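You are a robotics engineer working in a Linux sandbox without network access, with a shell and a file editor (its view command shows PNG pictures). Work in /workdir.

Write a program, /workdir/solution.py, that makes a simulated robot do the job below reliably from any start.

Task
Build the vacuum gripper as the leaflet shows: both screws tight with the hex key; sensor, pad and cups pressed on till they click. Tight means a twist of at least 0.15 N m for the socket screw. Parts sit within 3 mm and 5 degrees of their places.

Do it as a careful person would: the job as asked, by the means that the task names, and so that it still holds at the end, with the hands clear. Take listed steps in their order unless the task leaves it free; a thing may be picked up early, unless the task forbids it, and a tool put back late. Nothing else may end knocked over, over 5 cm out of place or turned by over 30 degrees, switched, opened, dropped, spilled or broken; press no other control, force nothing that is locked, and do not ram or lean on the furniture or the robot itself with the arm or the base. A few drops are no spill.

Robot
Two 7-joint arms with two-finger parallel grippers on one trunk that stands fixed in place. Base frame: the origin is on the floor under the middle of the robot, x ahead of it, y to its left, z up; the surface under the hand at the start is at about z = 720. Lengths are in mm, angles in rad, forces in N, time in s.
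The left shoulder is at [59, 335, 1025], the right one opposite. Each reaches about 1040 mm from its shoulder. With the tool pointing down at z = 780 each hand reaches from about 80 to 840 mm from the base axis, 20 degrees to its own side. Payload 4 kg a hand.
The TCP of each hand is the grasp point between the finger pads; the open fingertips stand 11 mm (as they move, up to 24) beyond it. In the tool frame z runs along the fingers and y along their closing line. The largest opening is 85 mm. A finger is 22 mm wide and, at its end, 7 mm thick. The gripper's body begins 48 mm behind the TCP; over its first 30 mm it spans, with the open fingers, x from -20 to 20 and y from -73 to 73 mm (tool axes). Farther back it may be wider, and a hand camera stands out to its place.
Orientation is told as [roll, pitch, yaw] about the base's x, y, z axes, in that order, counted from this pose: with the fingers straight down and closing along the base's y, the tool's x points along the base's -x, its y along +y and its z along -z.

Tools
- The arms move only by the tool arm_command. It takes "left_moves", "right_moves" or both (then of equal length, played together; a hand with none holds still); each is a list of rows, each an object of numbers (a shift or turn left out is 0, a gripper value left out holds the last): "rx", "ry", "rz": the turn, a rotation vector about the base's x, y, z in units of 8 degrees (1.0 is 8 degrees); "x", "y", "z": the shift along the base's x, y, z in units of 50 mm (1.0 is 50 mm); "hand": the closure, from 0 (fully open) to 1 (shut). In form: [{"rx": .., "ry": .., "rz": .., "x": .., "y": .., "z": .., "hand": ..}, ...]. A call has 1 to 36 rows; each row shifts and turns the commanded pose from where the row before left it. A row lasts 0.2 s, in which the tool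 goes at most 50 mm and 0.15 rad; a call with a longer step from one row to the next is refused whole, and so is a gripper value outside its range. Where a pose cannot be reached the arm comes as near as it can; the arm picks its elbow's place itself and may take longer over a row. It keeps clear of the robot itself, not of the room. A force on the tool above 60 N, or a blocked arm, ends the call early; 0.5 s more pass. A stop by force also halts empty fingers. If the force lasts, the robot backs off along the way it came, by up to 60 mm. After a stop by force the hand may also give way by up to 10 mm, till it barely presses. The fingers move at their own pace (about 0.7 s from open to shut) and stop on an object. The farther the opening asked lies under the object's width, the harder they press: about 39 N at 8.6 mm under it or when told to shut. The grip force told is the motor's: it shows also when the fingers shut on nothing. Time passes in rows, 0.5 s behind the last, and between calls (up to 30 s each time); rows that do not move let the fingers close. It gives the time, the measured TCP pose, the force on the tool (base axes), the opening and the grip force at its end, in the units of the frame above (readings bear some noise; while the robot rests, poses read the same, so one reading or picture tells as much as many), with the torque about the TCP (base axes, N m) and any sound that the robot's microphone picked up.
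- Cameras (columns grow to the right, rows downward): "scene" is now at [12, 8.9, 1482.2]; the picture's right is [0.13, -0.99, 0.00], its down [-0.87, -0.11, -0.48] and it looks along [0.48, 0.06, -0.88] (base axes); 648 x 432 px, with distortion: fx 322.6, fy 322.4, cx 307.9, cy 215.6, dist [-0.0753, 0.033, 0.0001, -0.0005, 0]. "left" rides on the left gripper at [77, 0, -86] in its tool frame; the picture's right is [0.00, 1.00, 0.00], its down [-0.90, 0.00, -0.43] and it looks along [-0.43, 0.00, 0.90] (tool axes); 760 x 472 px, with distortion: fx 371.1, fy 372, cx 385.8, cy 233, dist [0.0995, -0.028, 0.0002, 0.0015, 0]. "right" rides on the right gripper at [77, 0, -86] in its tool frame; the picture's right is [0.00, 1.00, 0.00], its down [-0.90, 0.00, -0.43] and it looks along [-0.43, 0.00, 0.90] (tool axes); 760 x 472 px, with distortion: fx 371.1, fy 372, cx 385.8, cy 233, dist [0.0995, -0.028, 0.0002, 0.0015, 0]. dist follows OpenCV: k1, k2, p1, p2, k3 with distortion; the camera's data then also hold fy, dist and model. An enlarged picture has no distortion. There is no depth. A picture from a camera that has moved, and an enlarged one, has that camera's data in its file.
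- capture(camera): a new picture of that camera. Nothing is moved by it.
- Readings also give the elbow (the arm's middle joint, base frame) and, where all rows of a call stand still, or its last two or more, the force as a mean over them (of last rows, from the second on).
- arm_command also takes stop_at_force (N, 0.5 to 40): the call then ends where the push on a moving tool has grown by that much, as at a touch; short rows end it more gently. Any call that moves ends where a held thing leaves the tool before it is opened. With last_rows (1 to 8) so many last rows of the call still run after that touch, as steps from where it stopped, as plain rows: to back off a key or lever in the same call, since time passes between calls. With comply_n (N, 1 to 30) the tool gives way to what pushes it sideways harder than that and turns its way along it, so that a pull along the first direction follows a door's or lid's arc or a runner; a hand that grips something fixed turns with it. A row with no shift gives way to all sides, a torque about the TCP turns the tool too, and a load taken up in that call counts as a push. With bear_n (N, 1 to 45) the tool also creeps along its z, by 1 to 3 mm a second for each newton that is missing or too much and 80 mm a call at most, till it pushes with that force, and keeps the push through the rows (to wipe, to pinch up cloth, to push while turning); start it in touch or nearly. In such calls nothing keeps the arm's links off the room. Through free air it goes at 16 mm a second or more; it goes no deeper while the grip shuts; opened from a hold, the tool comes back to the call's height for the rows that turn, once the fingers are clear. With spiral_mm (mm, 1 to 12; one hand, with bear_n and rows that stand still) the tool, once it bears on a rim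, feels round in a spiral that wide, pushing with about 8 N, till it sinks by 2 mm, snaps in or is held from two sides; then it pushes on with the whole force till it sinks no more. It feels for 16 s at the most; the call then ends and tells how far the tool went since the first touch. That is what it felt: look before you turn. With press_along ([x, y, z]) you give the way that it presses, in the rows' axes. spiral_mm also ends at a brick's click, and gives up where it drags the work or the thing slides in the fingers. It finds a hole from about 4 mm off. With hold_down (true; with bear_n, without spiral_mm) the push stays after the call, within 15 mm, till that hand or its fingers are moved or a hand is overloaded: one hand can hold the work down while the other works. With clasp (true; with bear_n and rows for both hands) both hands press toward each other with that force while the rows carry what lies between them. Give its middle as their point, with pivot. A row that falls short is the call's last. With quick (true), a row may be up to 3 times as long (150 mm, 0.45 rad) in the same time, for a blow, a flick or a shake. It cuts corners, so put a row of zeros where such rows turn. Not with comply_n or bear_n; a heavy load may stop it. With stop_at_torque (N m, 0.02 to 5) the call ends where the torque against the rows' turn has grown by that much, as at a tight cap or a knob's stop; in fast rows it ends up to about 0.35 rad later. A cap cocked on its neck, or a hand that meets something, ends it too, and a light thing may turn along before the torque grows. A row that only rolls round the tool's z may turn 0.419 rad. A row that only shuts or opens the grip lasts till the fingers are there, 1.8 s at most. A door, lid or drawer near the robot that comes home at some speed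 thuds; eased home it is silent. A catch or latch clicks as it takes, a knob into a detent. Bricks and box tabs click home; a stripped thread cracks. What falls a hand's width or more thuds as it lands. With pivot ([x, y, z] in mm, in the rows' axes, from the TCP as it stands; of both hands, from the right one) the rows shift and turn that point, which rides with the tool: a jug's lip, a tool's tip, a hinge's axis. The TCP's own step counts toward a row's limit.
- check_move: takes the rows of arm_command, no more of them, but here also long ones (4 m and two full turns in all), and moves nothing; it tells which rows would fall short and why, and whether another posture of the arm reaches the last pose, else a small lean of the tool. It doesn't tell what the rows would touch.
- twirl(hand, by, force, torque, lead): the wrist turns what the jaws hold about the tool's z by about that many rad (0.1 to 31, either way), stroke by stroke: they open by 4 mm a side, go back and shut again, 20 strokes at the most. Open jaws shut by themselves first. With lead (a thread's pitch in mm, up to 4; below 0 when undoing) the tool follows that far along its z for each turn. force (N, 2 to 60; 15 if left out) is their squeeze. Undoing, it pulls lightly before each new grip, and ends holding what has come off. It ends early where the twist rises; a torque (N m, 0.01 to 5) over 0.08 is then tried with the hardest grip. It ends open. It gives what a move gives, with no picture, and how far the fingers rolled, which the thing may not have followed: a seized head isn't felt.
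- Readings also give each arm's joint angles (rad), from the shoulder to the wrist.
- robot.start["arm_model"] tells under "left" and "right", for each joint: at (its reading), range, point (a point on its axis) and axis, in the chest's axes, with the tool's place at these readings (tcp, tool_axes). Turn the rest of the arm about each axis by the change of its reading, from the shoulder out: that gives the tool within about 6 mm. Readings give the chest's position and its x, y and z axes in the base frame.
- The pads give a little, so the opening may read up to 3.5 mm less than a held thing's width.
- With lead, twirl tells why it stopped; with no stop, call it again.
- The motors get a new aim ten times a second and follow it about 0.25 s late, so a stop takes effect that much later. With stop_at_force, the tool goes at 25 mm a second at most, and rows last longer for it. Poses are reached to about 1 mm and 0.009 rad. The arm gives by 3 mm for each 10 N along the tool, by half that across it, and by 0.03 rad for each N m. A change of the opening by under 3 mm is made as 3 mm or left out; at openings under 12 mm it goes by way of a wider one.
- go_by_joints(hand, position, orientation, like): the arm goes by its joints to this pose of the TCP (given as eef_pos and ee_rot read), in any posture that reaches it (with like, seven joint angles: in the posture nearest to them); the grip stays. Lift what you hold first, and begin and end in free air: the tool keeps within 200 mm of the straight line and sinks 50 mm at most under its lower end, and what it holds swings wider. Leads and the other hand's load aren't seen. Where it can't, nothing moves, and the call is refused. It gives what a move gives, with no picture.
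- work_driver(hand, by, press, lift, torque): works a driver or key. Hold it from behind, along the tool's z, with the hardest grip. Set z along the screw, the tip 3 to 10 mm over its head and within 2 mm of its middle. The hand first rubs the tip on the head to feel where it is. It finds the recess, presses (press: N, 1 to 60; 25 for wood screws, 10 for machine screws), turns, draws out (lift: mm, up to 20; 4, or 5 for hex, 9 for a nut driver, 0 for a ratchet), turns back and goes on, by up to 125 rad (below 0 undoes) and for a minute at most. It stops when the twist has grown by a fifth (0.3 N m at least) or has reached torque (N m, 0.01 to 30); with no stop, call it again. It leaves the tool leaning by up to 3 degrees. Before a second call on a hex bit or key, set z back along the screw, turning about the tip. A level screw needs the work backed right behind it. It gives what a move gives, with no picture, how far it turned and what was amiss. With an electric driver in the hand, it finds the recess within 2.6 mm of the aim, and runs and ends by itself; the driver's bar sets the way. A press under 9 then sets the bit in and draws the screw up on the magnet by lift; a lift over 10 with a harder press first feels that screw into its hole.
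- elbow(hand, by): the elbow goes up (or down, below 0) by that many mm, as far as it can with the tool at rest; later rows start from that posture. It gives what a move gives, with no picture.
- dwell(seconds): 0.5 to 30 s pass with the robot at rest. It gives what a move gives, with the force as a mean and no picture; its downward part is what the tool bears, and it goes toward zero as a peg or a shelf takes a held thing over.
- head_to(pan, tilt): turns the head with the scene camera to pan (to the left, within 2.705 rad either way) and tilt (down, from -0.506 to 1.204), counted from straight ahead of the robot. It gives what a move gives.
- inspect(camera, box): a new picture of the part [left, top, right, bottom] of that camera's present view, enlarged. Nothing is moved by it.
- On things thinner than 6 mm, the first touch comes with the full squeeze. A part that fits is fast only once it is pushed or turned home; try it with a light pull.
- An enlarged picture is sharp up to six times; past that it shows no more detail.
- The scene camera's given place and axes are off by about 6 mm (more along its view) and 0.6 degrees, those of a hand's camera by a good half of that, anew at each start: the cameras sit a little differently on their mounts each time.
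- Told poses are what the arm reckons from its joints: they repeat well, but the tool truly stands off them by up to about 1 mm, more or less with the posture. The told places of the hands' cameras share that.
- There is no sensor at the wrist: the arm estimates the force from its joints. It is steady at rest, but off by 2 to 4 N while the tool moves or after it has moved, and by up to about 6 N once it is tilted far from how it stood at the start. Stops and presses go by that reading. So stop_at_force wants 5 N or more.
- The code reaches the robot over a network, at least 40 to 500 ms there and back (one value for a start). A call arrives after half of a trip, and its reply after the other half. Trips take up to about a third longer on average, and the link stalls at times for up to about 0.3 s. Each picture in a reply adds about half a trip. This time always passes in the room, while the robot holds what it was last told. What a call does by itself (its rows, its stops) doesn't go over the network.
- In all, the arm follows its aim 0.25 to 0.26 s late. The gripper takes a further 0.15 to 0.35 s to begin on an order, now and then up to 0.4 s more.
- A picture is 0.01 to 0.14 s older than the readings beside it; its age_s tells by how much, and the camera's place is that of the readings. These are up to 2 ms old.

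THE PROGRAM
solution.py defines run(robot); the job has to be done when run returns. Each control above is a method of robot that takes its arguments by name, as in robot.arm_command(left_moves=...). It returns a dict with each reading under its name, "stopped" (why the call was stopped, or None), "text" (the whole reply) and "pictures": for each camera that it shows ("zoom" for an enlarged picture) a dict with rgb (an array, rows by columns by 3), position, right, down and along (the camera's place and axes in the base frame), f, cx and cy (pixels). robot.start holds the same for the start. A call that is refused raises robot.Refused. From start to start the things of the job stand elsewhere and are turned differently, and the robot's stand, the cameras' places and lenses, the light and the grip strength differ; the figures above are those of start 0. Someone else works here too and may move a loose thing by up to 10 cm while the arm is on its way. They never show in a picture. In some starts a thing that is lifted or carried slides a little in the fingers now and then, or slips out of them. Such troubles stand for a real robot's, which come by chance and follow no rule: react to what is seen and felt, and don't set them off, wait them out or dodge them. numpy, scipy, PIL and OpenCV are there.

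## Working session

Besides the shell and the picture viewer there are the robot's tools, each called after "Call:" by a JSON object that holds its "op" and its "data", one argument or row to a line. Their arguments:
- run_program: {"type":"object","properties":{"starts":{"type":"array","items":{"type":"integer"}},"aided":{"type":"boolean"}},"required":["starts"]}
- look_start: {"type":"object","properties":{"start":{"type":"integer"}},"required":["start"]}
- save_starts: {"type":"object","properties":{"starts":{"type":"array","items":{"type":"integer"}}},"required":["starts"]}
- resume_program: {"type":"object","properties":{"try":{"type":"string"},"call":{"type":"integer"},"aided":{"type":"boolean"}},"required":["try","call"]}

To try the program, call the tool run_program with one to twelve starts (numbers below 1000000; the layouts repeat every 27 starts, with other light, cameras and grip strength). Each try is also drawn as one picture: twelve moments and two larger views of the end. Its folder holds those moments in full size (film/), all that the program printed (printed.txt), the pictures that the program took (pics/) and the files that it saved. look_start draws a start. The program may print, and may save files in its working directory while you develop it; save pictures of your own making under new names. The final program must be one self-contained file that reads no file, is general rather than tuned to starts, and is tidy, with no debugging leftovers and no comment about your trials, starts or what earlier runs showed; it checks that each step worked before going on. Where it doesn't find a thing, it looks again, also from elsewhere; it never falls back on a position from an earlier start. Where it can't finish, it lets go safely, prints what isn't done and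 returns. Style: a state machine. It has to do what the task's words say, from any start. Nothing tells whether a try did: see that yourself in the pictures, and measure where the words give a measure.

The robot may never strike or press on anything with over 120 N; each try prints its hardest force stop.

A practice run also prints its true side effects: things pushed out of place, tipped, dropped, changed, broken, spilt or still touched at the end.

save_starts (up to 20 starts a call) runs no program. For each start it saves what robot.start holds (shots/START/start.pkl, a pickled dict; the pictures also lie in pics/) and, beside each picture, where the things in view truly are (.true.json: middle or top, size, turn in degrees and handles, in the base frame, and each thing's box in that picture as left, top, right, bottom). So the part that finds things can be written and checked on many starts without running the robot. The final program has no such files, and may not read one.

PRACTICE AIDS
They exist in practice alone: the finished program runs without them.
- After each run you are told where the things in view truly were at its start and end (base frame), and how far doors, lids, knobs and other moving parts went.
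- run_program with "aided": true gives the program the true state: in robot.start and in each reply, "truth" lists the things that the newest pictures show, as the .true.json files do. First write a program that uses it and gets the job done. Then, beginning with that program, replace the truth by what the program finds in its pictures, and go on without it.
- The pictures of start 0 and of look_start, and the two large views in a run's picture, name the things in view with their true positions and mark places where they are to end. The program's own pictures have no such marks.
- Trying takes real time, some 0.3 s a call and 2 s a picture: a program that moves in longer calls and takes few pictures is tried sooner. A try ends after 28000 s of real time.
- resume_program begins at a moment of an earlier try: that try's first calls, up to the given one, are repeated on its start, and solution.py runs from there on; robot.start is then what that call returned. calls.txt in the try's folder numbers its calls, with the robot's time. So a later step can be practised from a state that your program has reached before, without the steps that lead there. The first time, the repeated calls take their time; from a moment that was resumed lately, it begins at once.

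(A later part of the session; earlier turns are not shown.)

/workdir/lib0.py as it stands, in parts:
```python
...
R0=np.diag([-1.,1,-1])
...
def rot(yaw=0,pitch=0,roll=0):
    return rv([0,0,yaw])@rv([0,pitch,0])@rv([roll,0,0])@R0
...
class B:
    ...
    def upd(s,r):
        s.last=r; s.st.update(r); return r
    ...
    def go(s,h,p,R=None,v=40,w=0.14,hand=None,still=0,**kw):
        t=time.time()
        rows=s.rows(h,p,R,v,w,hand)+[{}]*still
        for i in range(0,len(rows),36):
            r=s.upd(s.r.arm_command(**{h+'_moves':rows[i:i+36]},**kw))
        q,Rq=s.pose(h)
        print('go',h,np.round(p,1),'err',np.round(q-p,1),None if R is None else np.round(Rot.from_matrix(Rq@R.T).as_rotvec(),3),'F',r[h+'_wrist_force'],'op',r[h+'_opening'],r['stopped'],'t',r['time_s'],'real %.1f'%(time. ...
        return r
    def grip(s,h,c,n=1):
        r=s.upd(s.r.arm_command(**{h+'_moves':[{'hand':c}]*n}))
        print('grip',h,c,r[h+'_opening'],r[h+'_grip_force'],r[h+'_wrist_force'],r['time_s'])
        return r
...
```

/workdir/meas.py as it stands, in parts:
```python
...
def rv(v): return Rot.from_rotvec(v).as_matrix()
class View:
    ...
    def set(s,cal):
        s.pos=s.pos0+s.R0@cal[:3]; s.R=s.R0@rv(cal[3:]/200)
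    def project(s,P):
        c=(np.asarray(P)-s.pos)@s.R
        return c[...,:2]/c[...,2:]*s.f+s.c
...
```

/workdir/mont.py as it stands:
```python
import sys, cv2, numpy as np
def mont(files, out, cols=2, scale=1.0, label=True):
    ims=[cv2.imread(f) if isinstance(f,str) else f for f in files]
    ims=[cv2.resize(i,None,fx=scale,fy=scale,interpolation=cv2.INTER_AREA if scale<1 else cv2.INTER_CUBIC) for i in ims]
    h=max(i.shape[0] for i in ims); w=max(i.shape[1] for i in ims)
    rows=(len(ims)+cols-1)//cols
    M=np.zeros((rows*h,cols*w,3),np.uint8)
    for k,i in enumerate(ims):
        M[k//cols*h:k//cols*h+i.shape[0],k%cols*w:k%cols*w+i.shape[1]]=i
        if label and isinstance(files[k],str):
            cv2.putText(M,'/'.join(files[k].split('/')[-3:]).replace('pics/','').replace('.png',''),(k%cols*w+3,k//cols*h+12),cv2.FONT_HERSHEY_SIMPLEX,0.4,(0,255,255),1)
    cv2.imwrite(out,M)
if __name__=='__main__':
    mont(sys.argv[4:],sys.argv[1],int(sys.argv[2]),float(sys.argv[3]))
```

View /workdir/v/a.png

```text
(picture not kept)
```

```bash
cd /workdir; cat >> meas.py <<'EOF'

def circle(x,y,z,r,n=None):
    n=n or max(12,int(r*4)); a=np.arange(n)*2*np.pi/n
    return np.stack([x+r*np.cos(a),y+r*np.sin(a),0*a+z],1), np.stack([-np.sin(a),np.cos(a),0*a],1)
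def seg(a,b,n=12):
    a,b=np.array(a,float),np.array(b,float); t=np.linspace(0.06,0.94,n)[:,None]
    return a+(b-a)*t, np.tile((b-a)/np.linalg.norm(b-a),(n,1))
def rect(x,y,z,hx,hy,n=16):
    c=[(x-hx,y-hy,z),(x+hx,y-hy,z),(x+hx,y+hy,z),(x-hx,y+hy,z)]
    return join([seg(c[i],c[(i+1)%4],n) for i in range(4)])
def limbs(x,y,z0,z1,r,eye,n=8):
    d=np.array([eye[0]-x,eye[1]-y]); L=np.linalg.norm(d); a=np.arctan2(d[1],d[0]); b=np.arccos(min(1,r/L))
    return join([seg((x+r*np.cos(t),y+r*np.sin(t),z0),(x+r*np.cos(t),y+r*np.sin(t),z1),n) for t in (a-b,a+b)])
def join(l): return np.concatenate([p for p,_ in l]),np.concatenate([t for _,t in l])
def search(v,P,T,rng):
    uv=v.project(P); t=v.project(P+T*0.1)-uv; t/=np.linalg.norm(t,axis=1,keepdims=True)+1e-9; n=np.stack([-t[:,1],t[:,0]],1)
    k=np.arange(-np.ceil(rng)-2,np.ceil(rng)+2.1,0.5)
    prof=0
    for o in (-1.5,0,1.5):
        q=(uv[:,None]+n[:,None]*k[None,:,None]+t[:,None]*o).astype(np.float32)
        prof=prof+cv2.remap(v.log,q[...,0],q[...,1],cv2.INTER_LINEAR,borderMode=cv2.BORDER_REPLICATE)/3
    g=np.linalg.norm(prof[:,2:]-prof[:,:-2],axis=2); k=k[1:-1]
    w=g*np.exp(-0.5*(k/rng)**2); w[:,1:-1]*=(g[:,1:-1]>=g[:,2:])&(g[:,1:-1]>=g[:,:-2]); w[:,[0,-1]]=0
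    i=np.clip(w.argmax(1),1,len(k)-2); r=np.arange(len(i)); a,b,c=g[r,i-1],g[r,i],g[r,i+1]
    off=k[i]+0.5*np.clip(0.5*(a-c)/(a-2*b+c-1e-9),-1,1)
    ok=(w[r,i]>0.15)&(uv>3).all(1)&(uv<np.array(v.rgb.shape[1::-1])-4).all(1)
    return uv+n*off[:,None],n,ok
def fit(views,model,g,free,cal,ranges,freecal=True):
    g=dict(g); cal={k:np.array(v,float) for k,v in cal.items()}; hands=sorted({v.p['hand'] for v in views}) if freecal else []
    def pts(g,v):
        R=rv([0,0,g['yaw']])@rv([g.get('rx',0),g.get('ry',0),0]); o=np.array([g['x'],g['y'],g['z']])
        P,T=model(g,(v.pos-o)@R); return P@R.T+o,T@R.T
    def unpack(x):
        g.update(zip(free,x))
        for i,h in enumerate(hands): cal[h]=x[len(free)+6*i:len(free)+6*i+6].copy()
        for v in views: v.set(cal[v.p['hand']])
    x=np.concatenate([[g[k] for k in free]]+[cal[h] for h in hands])
    for rng in ranges:
        unpack(x); M=[search(v,*pts(g,v),rng) for v in views]
        def res(x,split=False):
            unpack(x); r=[((v.project(pts(g,v)[0])-q)*n).sum(1)[ok] for v,(q,n,ok) in zip(views,M)]
            return r if split else np.concatenate(r+[x[len(free):]*0.1])
        x=least_squares(res,x,loss='cauchy',f_scale=max(0.7,rng/4),max_nfev=8,x_scale='jac').x
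    print('median px per view',[round(float(np.median(abs(r))),2) for r in res(x,True)])
    print({k:round(float(g[k]),3) for k in free},{h:np.round(cal[h],2) for h in hands})
    ims=[]
    for v in views:
        im=v.rgb[...,::-1].copy()
        for u in v.project(pts(g,v)[0]): cv2.circle(im,(int(u[0]*16),int(u[1]*16)),14,(0,255,255),-1,cv2.LINE_AA,4)
        ims.append(im)
    return g,cal,ims
EOF
cat > m1.py <<'EOF'
from meas import *
from mont import mont
A=pickle.load(open('runs/005_start0/shots.pkl','rb')); B=pickle.load(open('runs/006_start0/shots.pkl','rb'))
def stand(g,e):
    l=[rect(0,0,g['h'],g['bx'],g['by']),circle(g['hx'],0,g['h'],g['hr'],20),circle(-g['hx'],0,g['h'],g['hr'],20),
       circle(0,g['py'],g['ph'],g['r1'],12),circle(0,-g['py'],g['ph'],g['r2'],12),rect(0,0,8,g['fx'],g['fy'],10)]
    l+=[limbs(0,g['py'],g['h']+1,g['ph']-2,g['p1'],e,4),limbs(0,-g['py'],g['h']+1,g['ph']-2,g['p2'],e,4)]
    l+=[circle(a*g['sx'],b*g['sy'],g['sh'],g['sr'],10) for a in (1,-1) for b in (1,-1)]
    return join(l)
g=dict(x=645,y=-31,z=720,yaw=0,h=44,bx=31,by=38,hx=21,hr=4.2,py=28,ph=57,r1=2,r2=3.5,p1=3,p2=4,fx=50,fy=60,sx=41,sy=51,sh=9,sr=3.5)
VL=[View(p) for p in A[:8]]; VR=[View(p) for p in B[:7]]
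cal={'left':np.zeros(6),'right':np.zeros(6)}
g,cal,ims=fit(VL,stand,g,['x','y','yaw','h'],cal,[16,16,12,10,8,6,4])
g,cal,ims=fit(VL,stand,g,[k for k in g if k!='z'],cal,[8,6,5,4,3,3,3])
g2,cal,ims2=fit(VR,stand,g,['x','y','yaw'],cal,[16,16,12,10,8,6,4])
g2,cal,ims2=fit(VR,stand,g2,[k for k in g if k!='z'],cal,[6,5,4,3,3,3])
mont([ims[1],ims[5],ims2[1],ims2[5]],'v/a.png',2,0.85)
pickle.dump(cal,open('cal0.pkl','wb'))
def plate(g,e):
    l=[circle(g['hx'],0,g['t'],g['hr'],16),circle(-g['hx'],0,g['t'],g['hr'],16),circle(0,g['py'],g['t'],g['r1'],16),circle(0,-g['py'],g['t'],g['r2'],16),
       circle(0,-g['ry_'],g['rh'],g['ri'],16),circle(0,-g['ry_'],g['rh'],g['ro'],16),limbs(0,0,g['t']+1,g['bh']-1,g['br'],e),circle(0,0,g['gh'],g['gt'],16),limbs(0,0,g['bh']+3,g['gh']-1.5,g['gr'],e,4)]
    for s in (1,-1):
        l+=[seg((s*g['bx'],-22,g['t']),(s*g['bx'],22,g['t']))]
        for t in (1,-1):
            x,y=s*g['sx'],t*g['sy']
            l+=[circle(x,y,g['sh'],g['st'],14),limbs(x,y,g['t']+2,g['sh']-2,g['sr'],e),circle(x,y,g['t']-0.5,g['er'],16)]
    l+=[seg((-16,g['by'],g['t']),(16,g['by'],g['t']))]
    return join(l)
g=dict(x=477,y=-8,z=720,yaw=np.radians(155),t=6,hx=21,hr=4.7,py=28,r1=3.7,r2=5,ry_=54,rh=6,ri=6.2,ro=11,bh=18,br=9,gh=27,gt=4,gr=5,bx=31,by=38,sx=51,sy=53,sh=41,st=3,sr=3.7,er=10)
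V=[View(p) for p in A[8:12]]
g,_,ims=fit(V,plate,g,['x','y','yaw'],cal,[10,8,6,4],False)
g,_,ims=fit(V,plate,g,[k for k in g if k!='z'],cal,[6,6,5,4,3,3,2,2],False)
mont(ims,'v/b.png',2,0.85)
EOF
time python3 m1.py
```

```text
median px per view [1.11, 1.46, 0.76, 0.6, 0.87, 0.52, 0.94, 0.88]
{'x': 645.151, 'y': -30.637, 'yaw': 0.005, 'h': 45.671} {'left': array([-2.42,  0.57,  0.65,  0.33,  0.57, -1.18])}
median px per view [1.11, 0.42, 0.41, 0.44, 0.7, 0.4, 0.36, 0.4]
{'x': 645.007, 'y': -30.663, 'yaw': 0.001, 'h': 44.341, 'bx': 30.383, 'by': 37.151, 'hx': 20.584, 'hr': 4.085, 'py': 26.472, 'ph': 56.225, 'r1': 2.025, 'r2': 3.733, 'p1': 2.912, 'p2': 4.405, 'fx': 48.487, 'fy': 58.236, 'sx': 39.821, 'sy': 49.496, 'sh': 8.77, 'sr': 2.564} {'left': array([-1.99, -0.91,  7.44, -0.68,  0.23, -0.33])}
median px per view [0.4, 0.57, 0.48, 0.6, 0.5, 0.46, 0.57]
{'x': 645.291, 'y': -30.627, 'yaw': 0.004} {'right': array([-1.03, -2.7 , -0.21, -2.39,  0.93, -0.98])}
median px per view [0.4, 0.43, 0.63, 0.49, 0.44, 0.43, 0.59]
{'x': 645.312, 'y': -30.653, 'yaw': 0.004, 'h': 43.906, 'bx': 30.196, 'by': 36.84, 'hx': 20.462, 'hr': 4.021, 'py': 26.267, 'ph': 55.745, 'r1': 1.994, 'r2': 3.485, 'p1': 2.914, 'p2': 4.335, 'fx': 48.131, 'fy': 57.734, 'sx': 39.53, 'sy': 49.119, 'sh': 8.678, 'sr': 2.627} {'right': array([-1.06, -2.59,  1.8 , -2.16,  0.96, -0.9 ])}
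median px per view [1.49, 1.51, 1.47, 1.78]
{'x': 476.01, 'y': -10.56, 'yaw': 2.713} {}
median px per view [0.52, 0.5, 0.43, 0.34]
{'x': 475.986, 'y': -10.508, 'yaw': 2.704, 't': 7.462, 'hx': 20.648, 'hr': 4.555, 'py': 26.549, 'r1': 3.551, 'r2': 5.049, 'ry_': 52.145, 'rh': 6.603, 'ri': 6.158, 'ro': 11.163, 'bh': -935627180377469.8, 'br': -308482344847810.0, 'gh': 27.254, 'gt': 3.954, 'gr': -214240781864609.5, 'bx': 30.313, 'by': 37.33, 'sx': 51.205, 'sy': 51.544, 'sh': 40.253, 'st': -0.002, 'sr': 4.037, 'er': 6.722} {}/workdir/meas.py:51: RuntimeWarning: invalid value encountered in arccos
  d=np.array([eye[0]-x,eye[1]-y]); L=np.linalg.norm(d); a=np.arctan2(d[1],d[0]); b=np.arccos(min(1,r/L))
Traceback (most recent call last):
  File "/workdir/m1.py", line 32, in <module>
    g,_,ims=fit(V,plate,g,[k for k in g if k!='z'],cal,[6,6,5,4,3,3,2,2],False)
            ~~~^^^^^^^^^^^^^^^^^^^^^^^^^^^^^^^^^^^^^^^^^^^^^^^^^^^^^^^^^^^^^^^^
  File "/workdir/meas.py", line 88, in fit
    for u in v.project(pts(g,v)[0]): cv2.circle(im,(int(u[0]*16),int(u[1]*16)),14,(0,255,255),-1,cv2.LINE_AA,4)
                                                    ~~~^^^^^^^^^
ValueError: cannot convert float NaN to integer

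real	0m23.306s
user	0m38.410s
sys	0m0.431s
```

View /workdir/v/a.png

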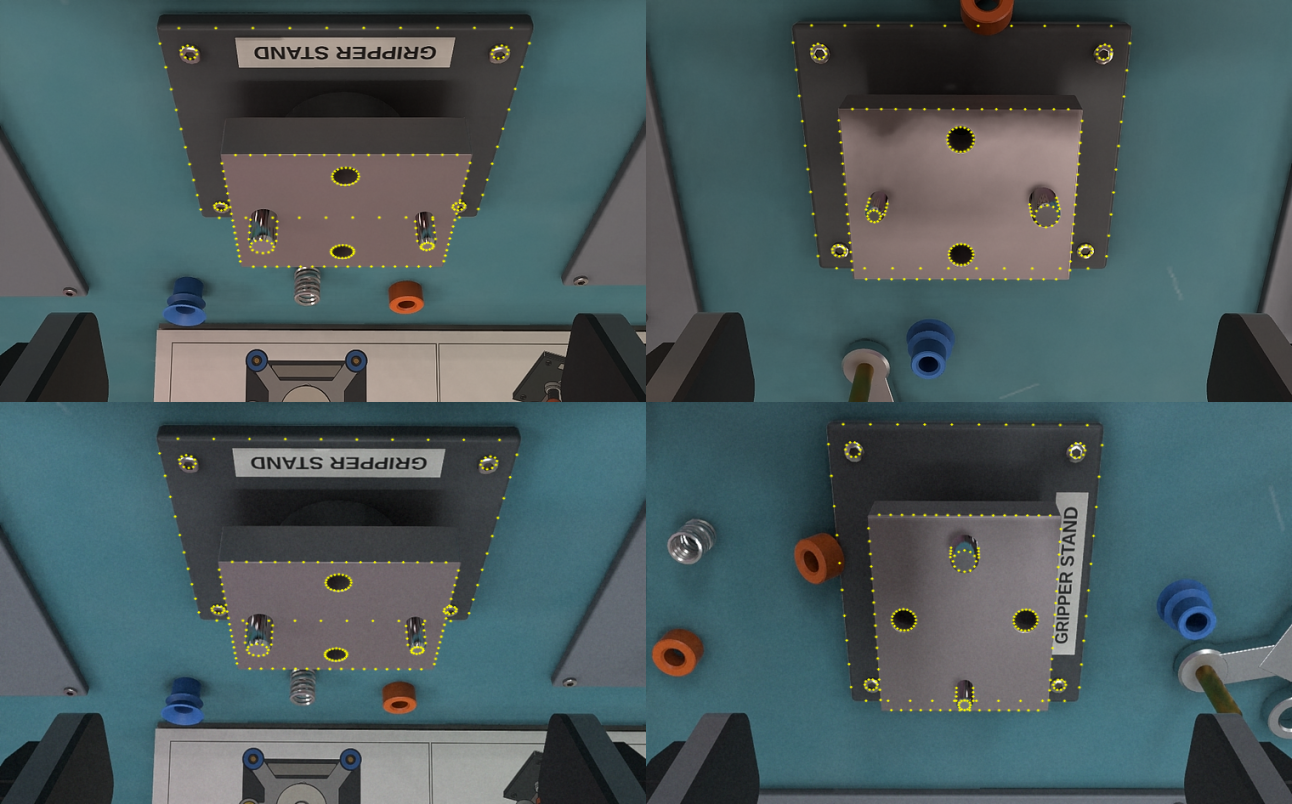

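View /workdir/v/b.png

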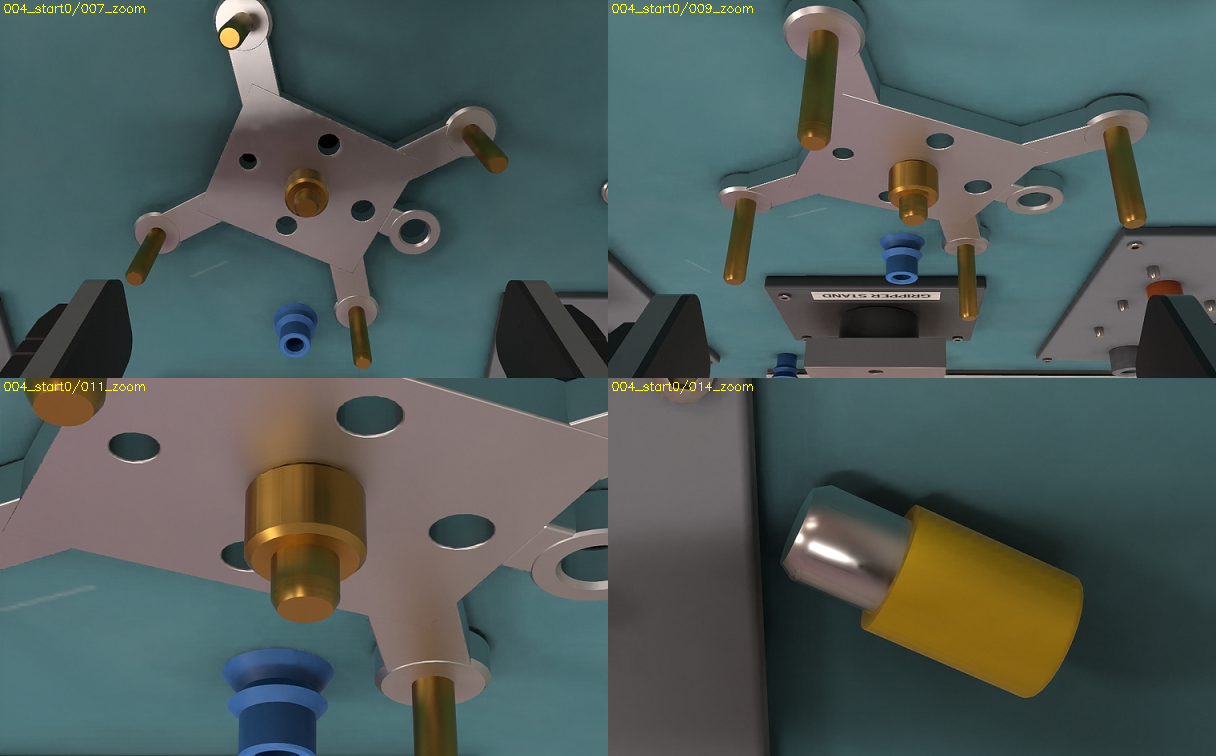

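```bash
cd /workdir; export OMP_NUM_THREADS=1 OPENBLAS_NUM_THREADS=1; sed -i 's/np.concatenate(r+\[x\[len(free):\]\*0.1\])/np.concatenate(r+[x[len(free):]*0.1,(x[:len(free)]-x00[:len(free)])*0.2])/; s/^    for rng in ranges:/    x00=x.copy()\n    for rng in ranges:/' meas.py
python3 - <<'EOF'
s=open('m1.py').read()
s=s.replace("[k for k in g if k!='z'],cal,[8","[k for k in g if k not in('z','bx','by')],cal,[8").replace("g2,[k for k in g if k!='z']","g2,[k for k in g if k not in('z','bx','by')]")
s=s.replace("py=28,ph=57,r1=2,r2=3.5,p1=3,p2=4,","py=27,ph=57,r1=2,r2=3.5,p1=3,p2=4.5,").replace("py=28,r1=3.7","py=27,r1=3.7").replace("x=477,y=-8,","x=476.1,y=-10.3,").replace("sx=51,sy=53","sx=52,sy=52").replace("ry_=54","ry_=53").replace("er=10","er=9.5").replace("sr=3.7","sr=4")
s=s.replace("mont(ims,'v/b.png',2,0.85)","""mont(ims,'v/b.png',2,0.85)
import json,glob
V=[]
for n in ('007','009','011'):
    p=json.load(open(f'runs/004_start0/pics/{n}_zoom.json')); p['rgb']=cv2.imread(f'runs/004_start0/pics/{n}_zoom.png')[...,::-1].copy(); p['hand']='left'; V.append(View(p))
g,_,ims=fit(V[1:],plate,g,['x','y','z'],cal,[10,8,6,4],False)
g,_,ims=fit(V[1:],plate,g,['bh','br','gh','gt','gr','sh','st','sr'],cal,[8,6,6,4,4],False)
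mont(ims,'v/c.png',2,0.85)
mont(['v/b.png','v/c.png'],'v/b.png',1,1,False); im=cv2.imread('v/b.png'); cv2.imwrite('v/b.png',im[:1205])
""")
open('m1.py','w').write(s)
EOF
time python3 m1.py
```

```text
median px per view [1.21, 1.11, 0.74, 0.67, 0.92, 0.67, 0.69, 0.54]
{'x': 645.158, 'y': -30.593, 'yaw': 0.001, 'h': 45.198} {'left': array([-1.82, -0.45,  1.44, -0.46,  0.03, -0.34])}
median px per view [0.96, 0.6, 0.45, 0.51, 0.71, 0.5, 0.39, 0.33]
{'x': 645.1, 'y': -30.567, 'yaw': 0.001, 'h': 44.571, 'hx': 21.035, 'hr': 4.176, 'py': 27.058, 'ph': 56.643, 'r1': 2.062, 'r2': 3.812, 'p1': 2.977, 'p2': 4.498, 'fx': 49.378, 'fy': 59.371, 'sx': 40.606, 'sy': 50.565, 'sh': 8.327, 'sr': 2.606} {'left': array([-2.16, -1.37,  2.87, -1.13,  0.37, -0.28])}
median px per view [0.41, 0.69, 0.44, 0.74, 0.5, 0.44, 0.55]
{'x': 645.358, 'y': -30.546, 'yaw': 0.002} {'right': array([-0.8 , -3.08, -4.96, -2.74,  0.71, -0.65])}
median px per view [0.39, 0.44, 0.57, 0.66, 0.31, 0.49, 0.51]
{'x': 645.397, 'y': -30.545, 'yaw': 0.001, 'h': 44.066, 'hx': 21.063, 'hr': 4.139, 'py': 27.042, 'ph': 56.275, 'r1': 2.055, 'r2': 3.589, 'p1': 2.991, 'p2': 4.449, 'fx': 49.303, 'fy': 59.141, 'sx': 40.661, 'sy': 50.516, 'sh': 7.95, 'sr': 2.752} {'right': array([-0.75, -2.76, -4.49, -2.27,  0.66, -0.56])}
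median px per view [1.19, 1.52, 1.51, 1.16]
{'x': 476.037, 'y': -10.591, 'yaw': 2.7} {}
median px per view [0.59, 0.42, 0.34, 0.27]
{'x': 475.993, 'y': -10.578, 'yaw': 2.706, 't': 7.735, 'hx': 21.036, 'hr': 4.642, 'py': 27.052, 'r1': 3.626, 'r2': 5.144, 'ry_': 53.15, 'rh': 6.85, 'ri': 6.288, 'ro': 11.376, 'bh': 17.999, 'br': 8.964, 'gh': 27.768, 'gt': 4.033, 'gr': 4.99, 'bx': 30.869, 'by': 38.035, 'sx': 50.071, 'sy': 50.091, 'sh': 41.047, 'st': 3.017, 'sr': 3.968, 'er': 9.817} {}
median px per view [0.51, 0.68]
{'x': 475.373, 'y': -10.12, 'z': 719.818} {}
median px per view [0.5, 0.43]
{'bh': 17.999, 'br': 8.948, 'gh': 27.843, 'gt': 4.001, 'gr': 4.984, 'sh': 40.883, 'st': 3.015, 'sr': 3.98} {}
real	0m21.509s
user	0m21.224s
sys	0m0.304s
```

View /workdir/v/b.png

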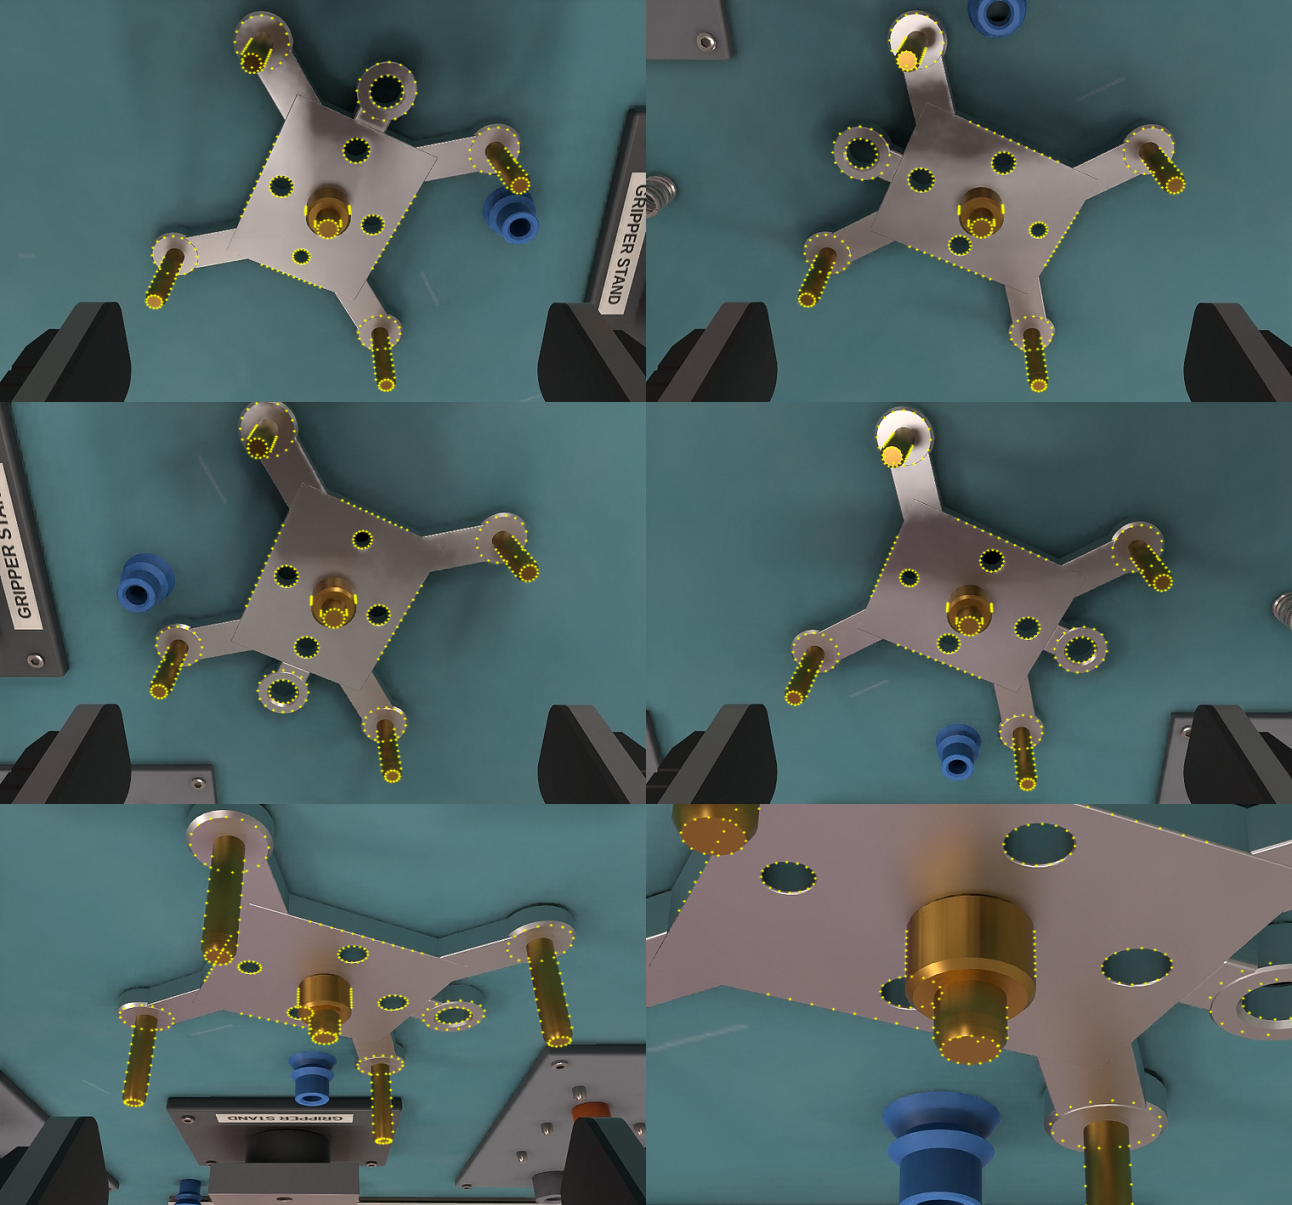

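```bash
cd /workdir
cat > m2.py <<'EOF'
from meas import *
from mont import mont
B=pickle.load(open('runs/006_start0/shots.pkl','rb')); cal=pickle.load(open('cal0.pkl','rb'))
def grid(im,c,half,res,step=10):
    im=im[...,::-1].copy()
    for k in range(-int(half//step),int(half//step)+1):
        p=int(round((half-k*step)/res))
        cv2.line(im,(p,0),(p,6),(0,255,255)); cv2.line(im,(0,p),(6,p),(0,255,255))
        if k%2==0:
            cv2.putText(im,str(int(c[1]+k*step)),(p-10,18),0,0.35,(0,255,255)); cv2.putText(im,str(int(c[0]+k*step)),(8,p+3),0,0.35,(0,255,255))
    return im
V=lambda i:View(B[i],cal[B[i]['hand']])
def two(i,j,c,h,z):
    res=h/240
    return grid(np.clip((V(i).rect(c,h,z,res)*0.65+V(j).rect(c,h,z,res)*0.65),0,255).astype(np.uint8),c,h,res)
if __name__=='__main__':
    ims=[two(25,26,(630,190),120,726),two(10,11,(640,-220),120,726),two(10,11,(640,-220),120,734),two(7,8,(620,-380),100,726),two(7,8,(620,-380),100,756),two(7,8,(620,-380),100,845)]
    mont(ims,'v/a.png',3,1)
EOF
python3 m2.py
```

```text
(no output)
```

View /workdir/v/a.png

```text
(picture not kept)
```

```bash
cd /workdir
cat > solution.py <<'EOF'
import sys,os,time
sys.path.insert(0,'/workdir')
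from lib0 import *
def run(robot):
    b=B(robot)
    b.go('right',[450,-400,1000],rot())
    def P(x,y,z,lean,off=0):
        az=np.arctan2(y-335,x-59)
        return [x,y,z],rot(az+np.pi+off,lean)
    def el(): print('      elbow',b.st['left_elbow'])
    seq=[P(645,-30,850,.35),P(420,150,800,.35),P(645,-30,850,.35),P(380,100,800,0),P(380,100,800,-.6),P(645,-30,850,.9),P(645,-30,850,.35),P(460,330,800,0,1),P(680,330,800,.35,-.6),P(645,-30,850,.35)]
    for p,R in seq:
        b.go('left',p,R); el()
    r=b.upd(robot.elbow(hand='left',by=200)); el(); print(r['left_eef_pos'],r['time_s'],r['stopped'],r['text'][:150])
    for p,R in seq[:6]:
        az=np.arctan2(p[1]-335,p[0]-59); t=time.time()
        try:
            r=b.upd(robot.go_by_joints(hand='left',position=[float(x) for x in p],orientation=Rot.from_matrix(R@R0).as_euler('xyz').tolist(),like=[-az,0.7,0,1.6,0,0.5,0]))
            print('joints',np.round(np.array(r['left_eef_pos'])-p,1),r['time_s'],'real %.1f'%(time.time()-t),r['left_joint angles'],r['left_elbow'],r['stopped'],r['text'][:60].replace('\n',' '))
        except robot.Refused as e: print('refused',e)
    p,R=P(420,120,800,0)
    b.go('left',p,R)
    for op in (1,0.75,0.3,0):
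        b.grip('left',op)
        b.go('left',[420,120,755],R)
        r=b.go('left',[420,120,725],R,v=2,stop_at_force=6)
        print('touch',r['left_opening'],r['left_eef_pos'],r['left_wrist_force'])
        b.go('left',[420,120,760],R)
EOF
```

```text
(no output)
```

Call:
{"op": "run_program", "data": {
  "starts": [0]
}}

```text
start 0: the program ran to its end; ended at 79 s after 35 calls; force stops 0; side effects: none; picture: runs/007_start0/film.png
truly, at the start (base frame, mm): flange gasket middle [588.0, -221.0, 736.0], turned -91.0 degrees; gripper plate middle [477.0, -8.0, 741.0], turned 65.0 degrees; stem spring middle [499.0, 257.0, 728.0], turned 112.0 degrees; guide collar middle [550.0, 173.0, 731.0], turned 105.0 degrees; stem spring middle [665.0, 169.0, 734.0], turned 101.0 degrees; guide collar middle [702.0, -39.0, 729.0], turned -108.0 degrees; stem spring middle [480.0, 126.0, 728.0], turned -118.0 degrees; guide collar middle [767.0, 6.0, 725.0], turned -18.0 degrees; stem spring middle [750.0, -45.0, 728.0], turned -100.0 degrees; guide collar middle [596.0, 125.0, 731.0], turned 41.0 degrees; lifting pad middle [666.0, 230.0, 739.0], turned -60.0 degrees; cell sensor middle [568.0, 305.0, 728.0], turned 64.0 degrees; socket screw middle [667.0, -264.0, 731.0], turned 57.0 degrees; socket screw middle [579.0, -389.0, 725.0], turned 104.0 degrees; suction cup middle [761.0, -107.0, 729.0], turned 57.0 degrees; suction cup middle [679.0, 324.0, 729.0], turned 121.0 degrees
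truly, at the end (base frame, mm): flange gasket middle [588.0, -221.0, 736.0], turned -91.0 degrees; gripper plate middle [478.0, -9.0, 741.0], turned 65.0 degrees; stem spring middle [499.0, 257.0, 728.0], turned 112.0 degrees; guide collar middle [550.0, 173.0, 731.0], turned 105.0 degrees; stem spring middle [665.0, 169.0, 734.0], turned 101.0 degrees; guide collar middle [702.0, -39.0, 729.0], turned -108.0 degrees; stem spring middle [480.0, 126.0, 728.0], turned -118.0 degrees; guide collar middle [767.0, 6.0, 725.0], turned -18.0 degrees; stem spring middle [750.0, -45.0, 728.0], turned -100.0 degrees; guide collar middle [596.0, 125.0, 731.0], turned 41.0 degrees; lifting pad middle [666.0, 230.0, 739.0], turned -60.0 degrees; cell sensor middle [568.0, 305.0, 728.0], turned 64.0 degrees; socket screw middle [667.0, -264.0, 731.0], turned 57.0 degrees; socket screw middle [579.0, -389.0, 725.0], turned 104.0 degrees; suction cup middle [761.0, -107.0, 729.0], turned 57.0 degrees; suction cup middle [679.0, 324.0, 729.0], turned 121.0 degrees
t t 60.2 real 3.6 [0.531, 0.735, 0.003, 1.96, 0.007, 0.449, 0.0]
touch 0.0 [420.2, 120.0, 743.8] [1.3, -1.1, 1.1]
go left [420 120 760] err [-0.5  0.2 -0.1] [-0.002 -0.002  0.002] F [-0.2, -0.5, -1.3] op 0.0 None t 61.1 real 1.2 [0.52, 0.696, -0.005, 1.963, 0.005, 0.478, 0.007]
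grip left 0.75 20.7 0.2 [0.0, -0.5, -1.2] 62.3
go left [420 120 755] err [ 1.2 -0.2  0.1] [-0.002 -0.002  0.002] F [0.3, 0.0, -0.8] op 20.7 None t 63.2 real 0.9 [0.518, 0.709, -0.005, 1.96, 0.005, 0.469, 0.009]
go left [420 120 725] err [ 0.   0.  19.2] [-0.003 -0.001 -0.007] F [1.3, -0.7, 0.2] op 20.7 stopped in row 8 (left hand): the force on the tool changed by as much as was asked; the commanded pose now lies on the row's line, as far along as the tool got t 65.5 real 1.9 [0.518, 0.733, -0.007, 1.967, 0.009, 0.44, 0.012]
touch 20.7 [420.0, 120.0, 744.2] [1.3, -0.7, 0.2]
go left [420 120 760] err [-0.1 -0.1 -0.6] [-0.003 -0.001  0.002] F [1.6, -0.1, -0.8] op 20.7 None t 66.4 real 1.0 [0.52, 0.698, -0.007, 1.96, 0.005, 0.482, 0.005]
grip left 0.3 60.1 0.1 [2.1, -0.2, -0.8] 67.8
go left [420 120 755] err [-0.2  0.3  0. ] [0.005 0.008 0.002] F [1.2, -0.7, -0.9] op 60.1 None t 68.7 real 0.9 [0.522, 0.71, -0.005, 1.953, 0.007, 0.487, 0.005]
go left [420 120 725] err [ 0.3  0.4 14.1] [ 0.004 -0.     0.003] F [0.4, 1.2, 3.6] op 60.1 stopped in row 11 (left hand): the force on the tool changed by as much as was asked; the commanded pose now lies on the row's line, as far along as the tool got t 71.5 real 2.0 [0.527, 0.745, 0.0, 1.962, 0.009, 0.435, 0.0]
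touch 60.1 [420.3, 120.4, 739.1] [0.4, 1.2, 3.6]
go left [420 120 760] err [-0.5 -0.7 -0.3] [-0.004 -0.002 -0.007] F [1.9, -1.0, -1.0] op 60.1 None t 72.3 real 1.1 [0.517, 0.696, -0.01, 1.963, 0.01, 0.478, 0.01]
grip left 0 84.6 0.1 [1.9, -0.9, -1.0] 73.6
go left [420 120 755] err [0.  0.3 0.5] [-0.005 -0.002  0.002] F [1.6, -0.7, 0.8] op 84.6 None t 74.4 real 0.5 [0.517, 0.707, -0.009, 1.965, 0.007, 0.466, 0.007]
go left [420 120 725] err [-0.5  0.2  6. ] [0.002 0.003 0.004] F [0.5, -1.9, 1.1] op 85.0 stopped in row 16 (left hand): the force on the tool changed by as much as was asked; the commanded pose now lies on the row's line, as far along as the tool got t 78.3 real 2.5 [0.522, 0.764, -0.005, 1.963, 0.009, 0.417, 0.002]
touch 85.0 [419.5, 120.2, 731.0] [0.5, -1.9, 1.1]
go left [420 120 760] err [ 0.4  0.4 -0.2] [-0.001  0.002  0.002] F [0.8, -1.5, -1.2] op 84.6 None t 79.1 real 0.6 [0.515, 0.698, -0.009, 1.957, 0.009, 0.49, 0.005]
```

```bash
cd /workdir; cat $(ls -d runs/* | tail -1)/printed.txt | sed 's/F \[[^]]*\] op 85.0 None//' | cut -c1-230 | head -34;  grep touch $(ls -d runs/* | tail -1)/printed.txt | grep -v ^go
```

```text
go right [ 450 -400 1000] err [-0.6  0.4 -0.4] [ 0.004 -0.002  0.   ]  t 1.6 real 1.8 [-1.0, 0.541, -1.255, 1.691, 0.529, 1.302, 2.782]
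go left [645 -30 850] err [ 0.4  0.  -0.1] [0.002 0.003 0.001]  t 6.5 real 5.1 [0.553, 0.841, 0.01, 1.279, -0.017, 0.674, 0.019]
      elbow [330.1, 169.9, 1305.0]
go left [420 150 800] err [-0.1 -0.3  0.5] [-0.004 -0.007 -0.007]  t 8.9 real 2.8 [0.438, 0.511, -0.019, 2.346, -0.003, -0.072, 0.03]
      elbow [248.1, 248.0, 1391.9]
go left [645 -30 850] err [-0.2  0.  -0.3] [0.003 0.008 0.004]  t 11.2 real 2.6 [0.55, 0.843, 0.003, 1.276, -0.009, 0.681, 0.012]
      elbow [330.9, 169.9, 1305.0]
go left [380 100 800] err [-0.4 -0.2  1. ] [-0.001 -0.006  0.002]  t 13.7 real 3.4 [0.625, 0.572, 0.002, 2.019, 0.003, 0.545, 0.005]
      elbow [247.9, 201.1, 1377.9]
go left [380 100 800] err [ 0.  -0.7 -0.4] [-0.001  0.004  0.003]  t 15.3 real 1.9 [0.627, 0.946, 0.007, 1.382, -0.003, 1.414, 0.012]
      elbow [340.0, 134.0, 1270.8]
go left [645 -30 850] err [ 0.5  0.2 -0.1] [-0.    -0.     0.003]  t 18.5 real 3.3 [0.555, 0.791, 0.012, 1.869, 0.026, -0.421, -0.024]
      elbow [317.0, 177.0, 1321.1]
go left [645 -30 850] err [ 0.3 -0.6  0. ] [ 0.005 -0.004 -0.002]  t 20.4 real 1.9 [0.539, 0.841, -0.023, 1.281, 0.033, 0.668, -0.016]
      elbow [332.1, 172.8, 1305.0]
go left [460 330 800] err [-1.3  0.3  0.3] [-0.006 -0.006  0.004]  t 23.6 real 3.6 [0.236, 0.593, 0.342, 2.014, -0.361, 0.586, -0.635]
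      elbow [292.0, 279.8, 1371.8]
go left [680 330 800] err [0.8 0.6 0.5] [ 0.003 -0.003 -0.005]  t 26.9 real 3.4 [-0.29, 0.857, -0.3, 1.499, -0.01, 0.539, 0.742]
      elbow [362.0, 426.0, 1301.0]
go left [645 -30 850] err [0.4 0.3 0.3] [-0.001  0.002  0.001]  t 30.3 real 3.9 [0.548, 0.84, 0.0, 1.281, -0.005, 0.672, 0.012]
      elbow [329.9, 172.1, 1305.9]
      elbow [329.9, 172.1, 1305.9]
[645.4, -29.7, 850.2] 31.3 None time_s: 31.3
left_eef_pos: [645.4, -29.7, 850.2]
left_ee_rot: [0.002, 0.349, 2.586]
left_wrist_force: [0.8, 1.4, -2.3]
left_wrist_torque: [-0.38, 0.2,
joints [0.5 0.3 0. ] 33.5 real 2.3 [0.654, 0.843, 0.208, 1.286, -0.253, 0.686, 0.182] [312.9, 142.9, 1303.9] None time_s: 33.5 left_eef_pos: [645.5, -29.7, 850.0] left_ee_rot
joints [0.  0.4 0.1] 37.0 real 3.9 [0.438, 0.511, -0.024, 2.335, -0.133, -0.054, 0.147] [249.1, 247.9, 1392.0] None time_s: 37.0 left_eef_pos: [420.0, 150.4, 800.1] left_ee_rot
joints [ 0.2 -0.3  0.2] 40.5 real 3.7 [0.658, 0.845, 0.211, 1.281, -0.251, 0.691, 0.18] [313.1, 141.2, 1303.1] None time_s: 40.5 left_eef_pos: [645.2, -30.3, 850.2] left_ee_rot
joints [0.  0.4 0.3] 43.2 real 3.4 [0.426, 0.599, -0.271, 2.005, 0.284, 0.572, -0.26] [276.9, 238.0, 1372.9] None time_s: 43.2 left_eef_pos: [380.0, 100.4, 800.3] left_ee_rot
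joints [ 0.2 -0.1 -0.1] 46.4 real 3.4 [0.623, 0.942, 0.003, 1.388, 0.0, 1.41, 0.009] [340.0, 136.0, 1271.9] None time_s: 46.4 left_eef_pos: [380.2, 99.9, 799.9] left_ee_rot:
joints [ 0.4 -0.2  0.2] 52.5 real 7.4 [0.531, 0.789, -0.021, 1.864, 0.0, -0.405, 0.019] [320.1, 182.8, 1321.3] None time_s: 52.5 left_eef_pos: [645.4, -30.2, 850.2] left_ee_rot
go left [420 120 800] err [-1.   0.6  0.6] [-0.005 -0.004  0.002]  t 54.9 real 2.7 [0.52, 0.604, -0.005, 1.948, 0.002, 0.585, 0.009]
touch 0.0 [420.2, 120.0, 743.8] [1.3, -1.1, 1.1]
touch 20.7 [420.0, 120.0, 744.2] [1.3, -0.7, 0.2]
touch 60.1 [420.3, 120.4, 739.1] [0.4, 1.2, 3.6]
touch 85.0 [419.5, 120.2, 731.0] [0.5, -1.9, 1.1]
```

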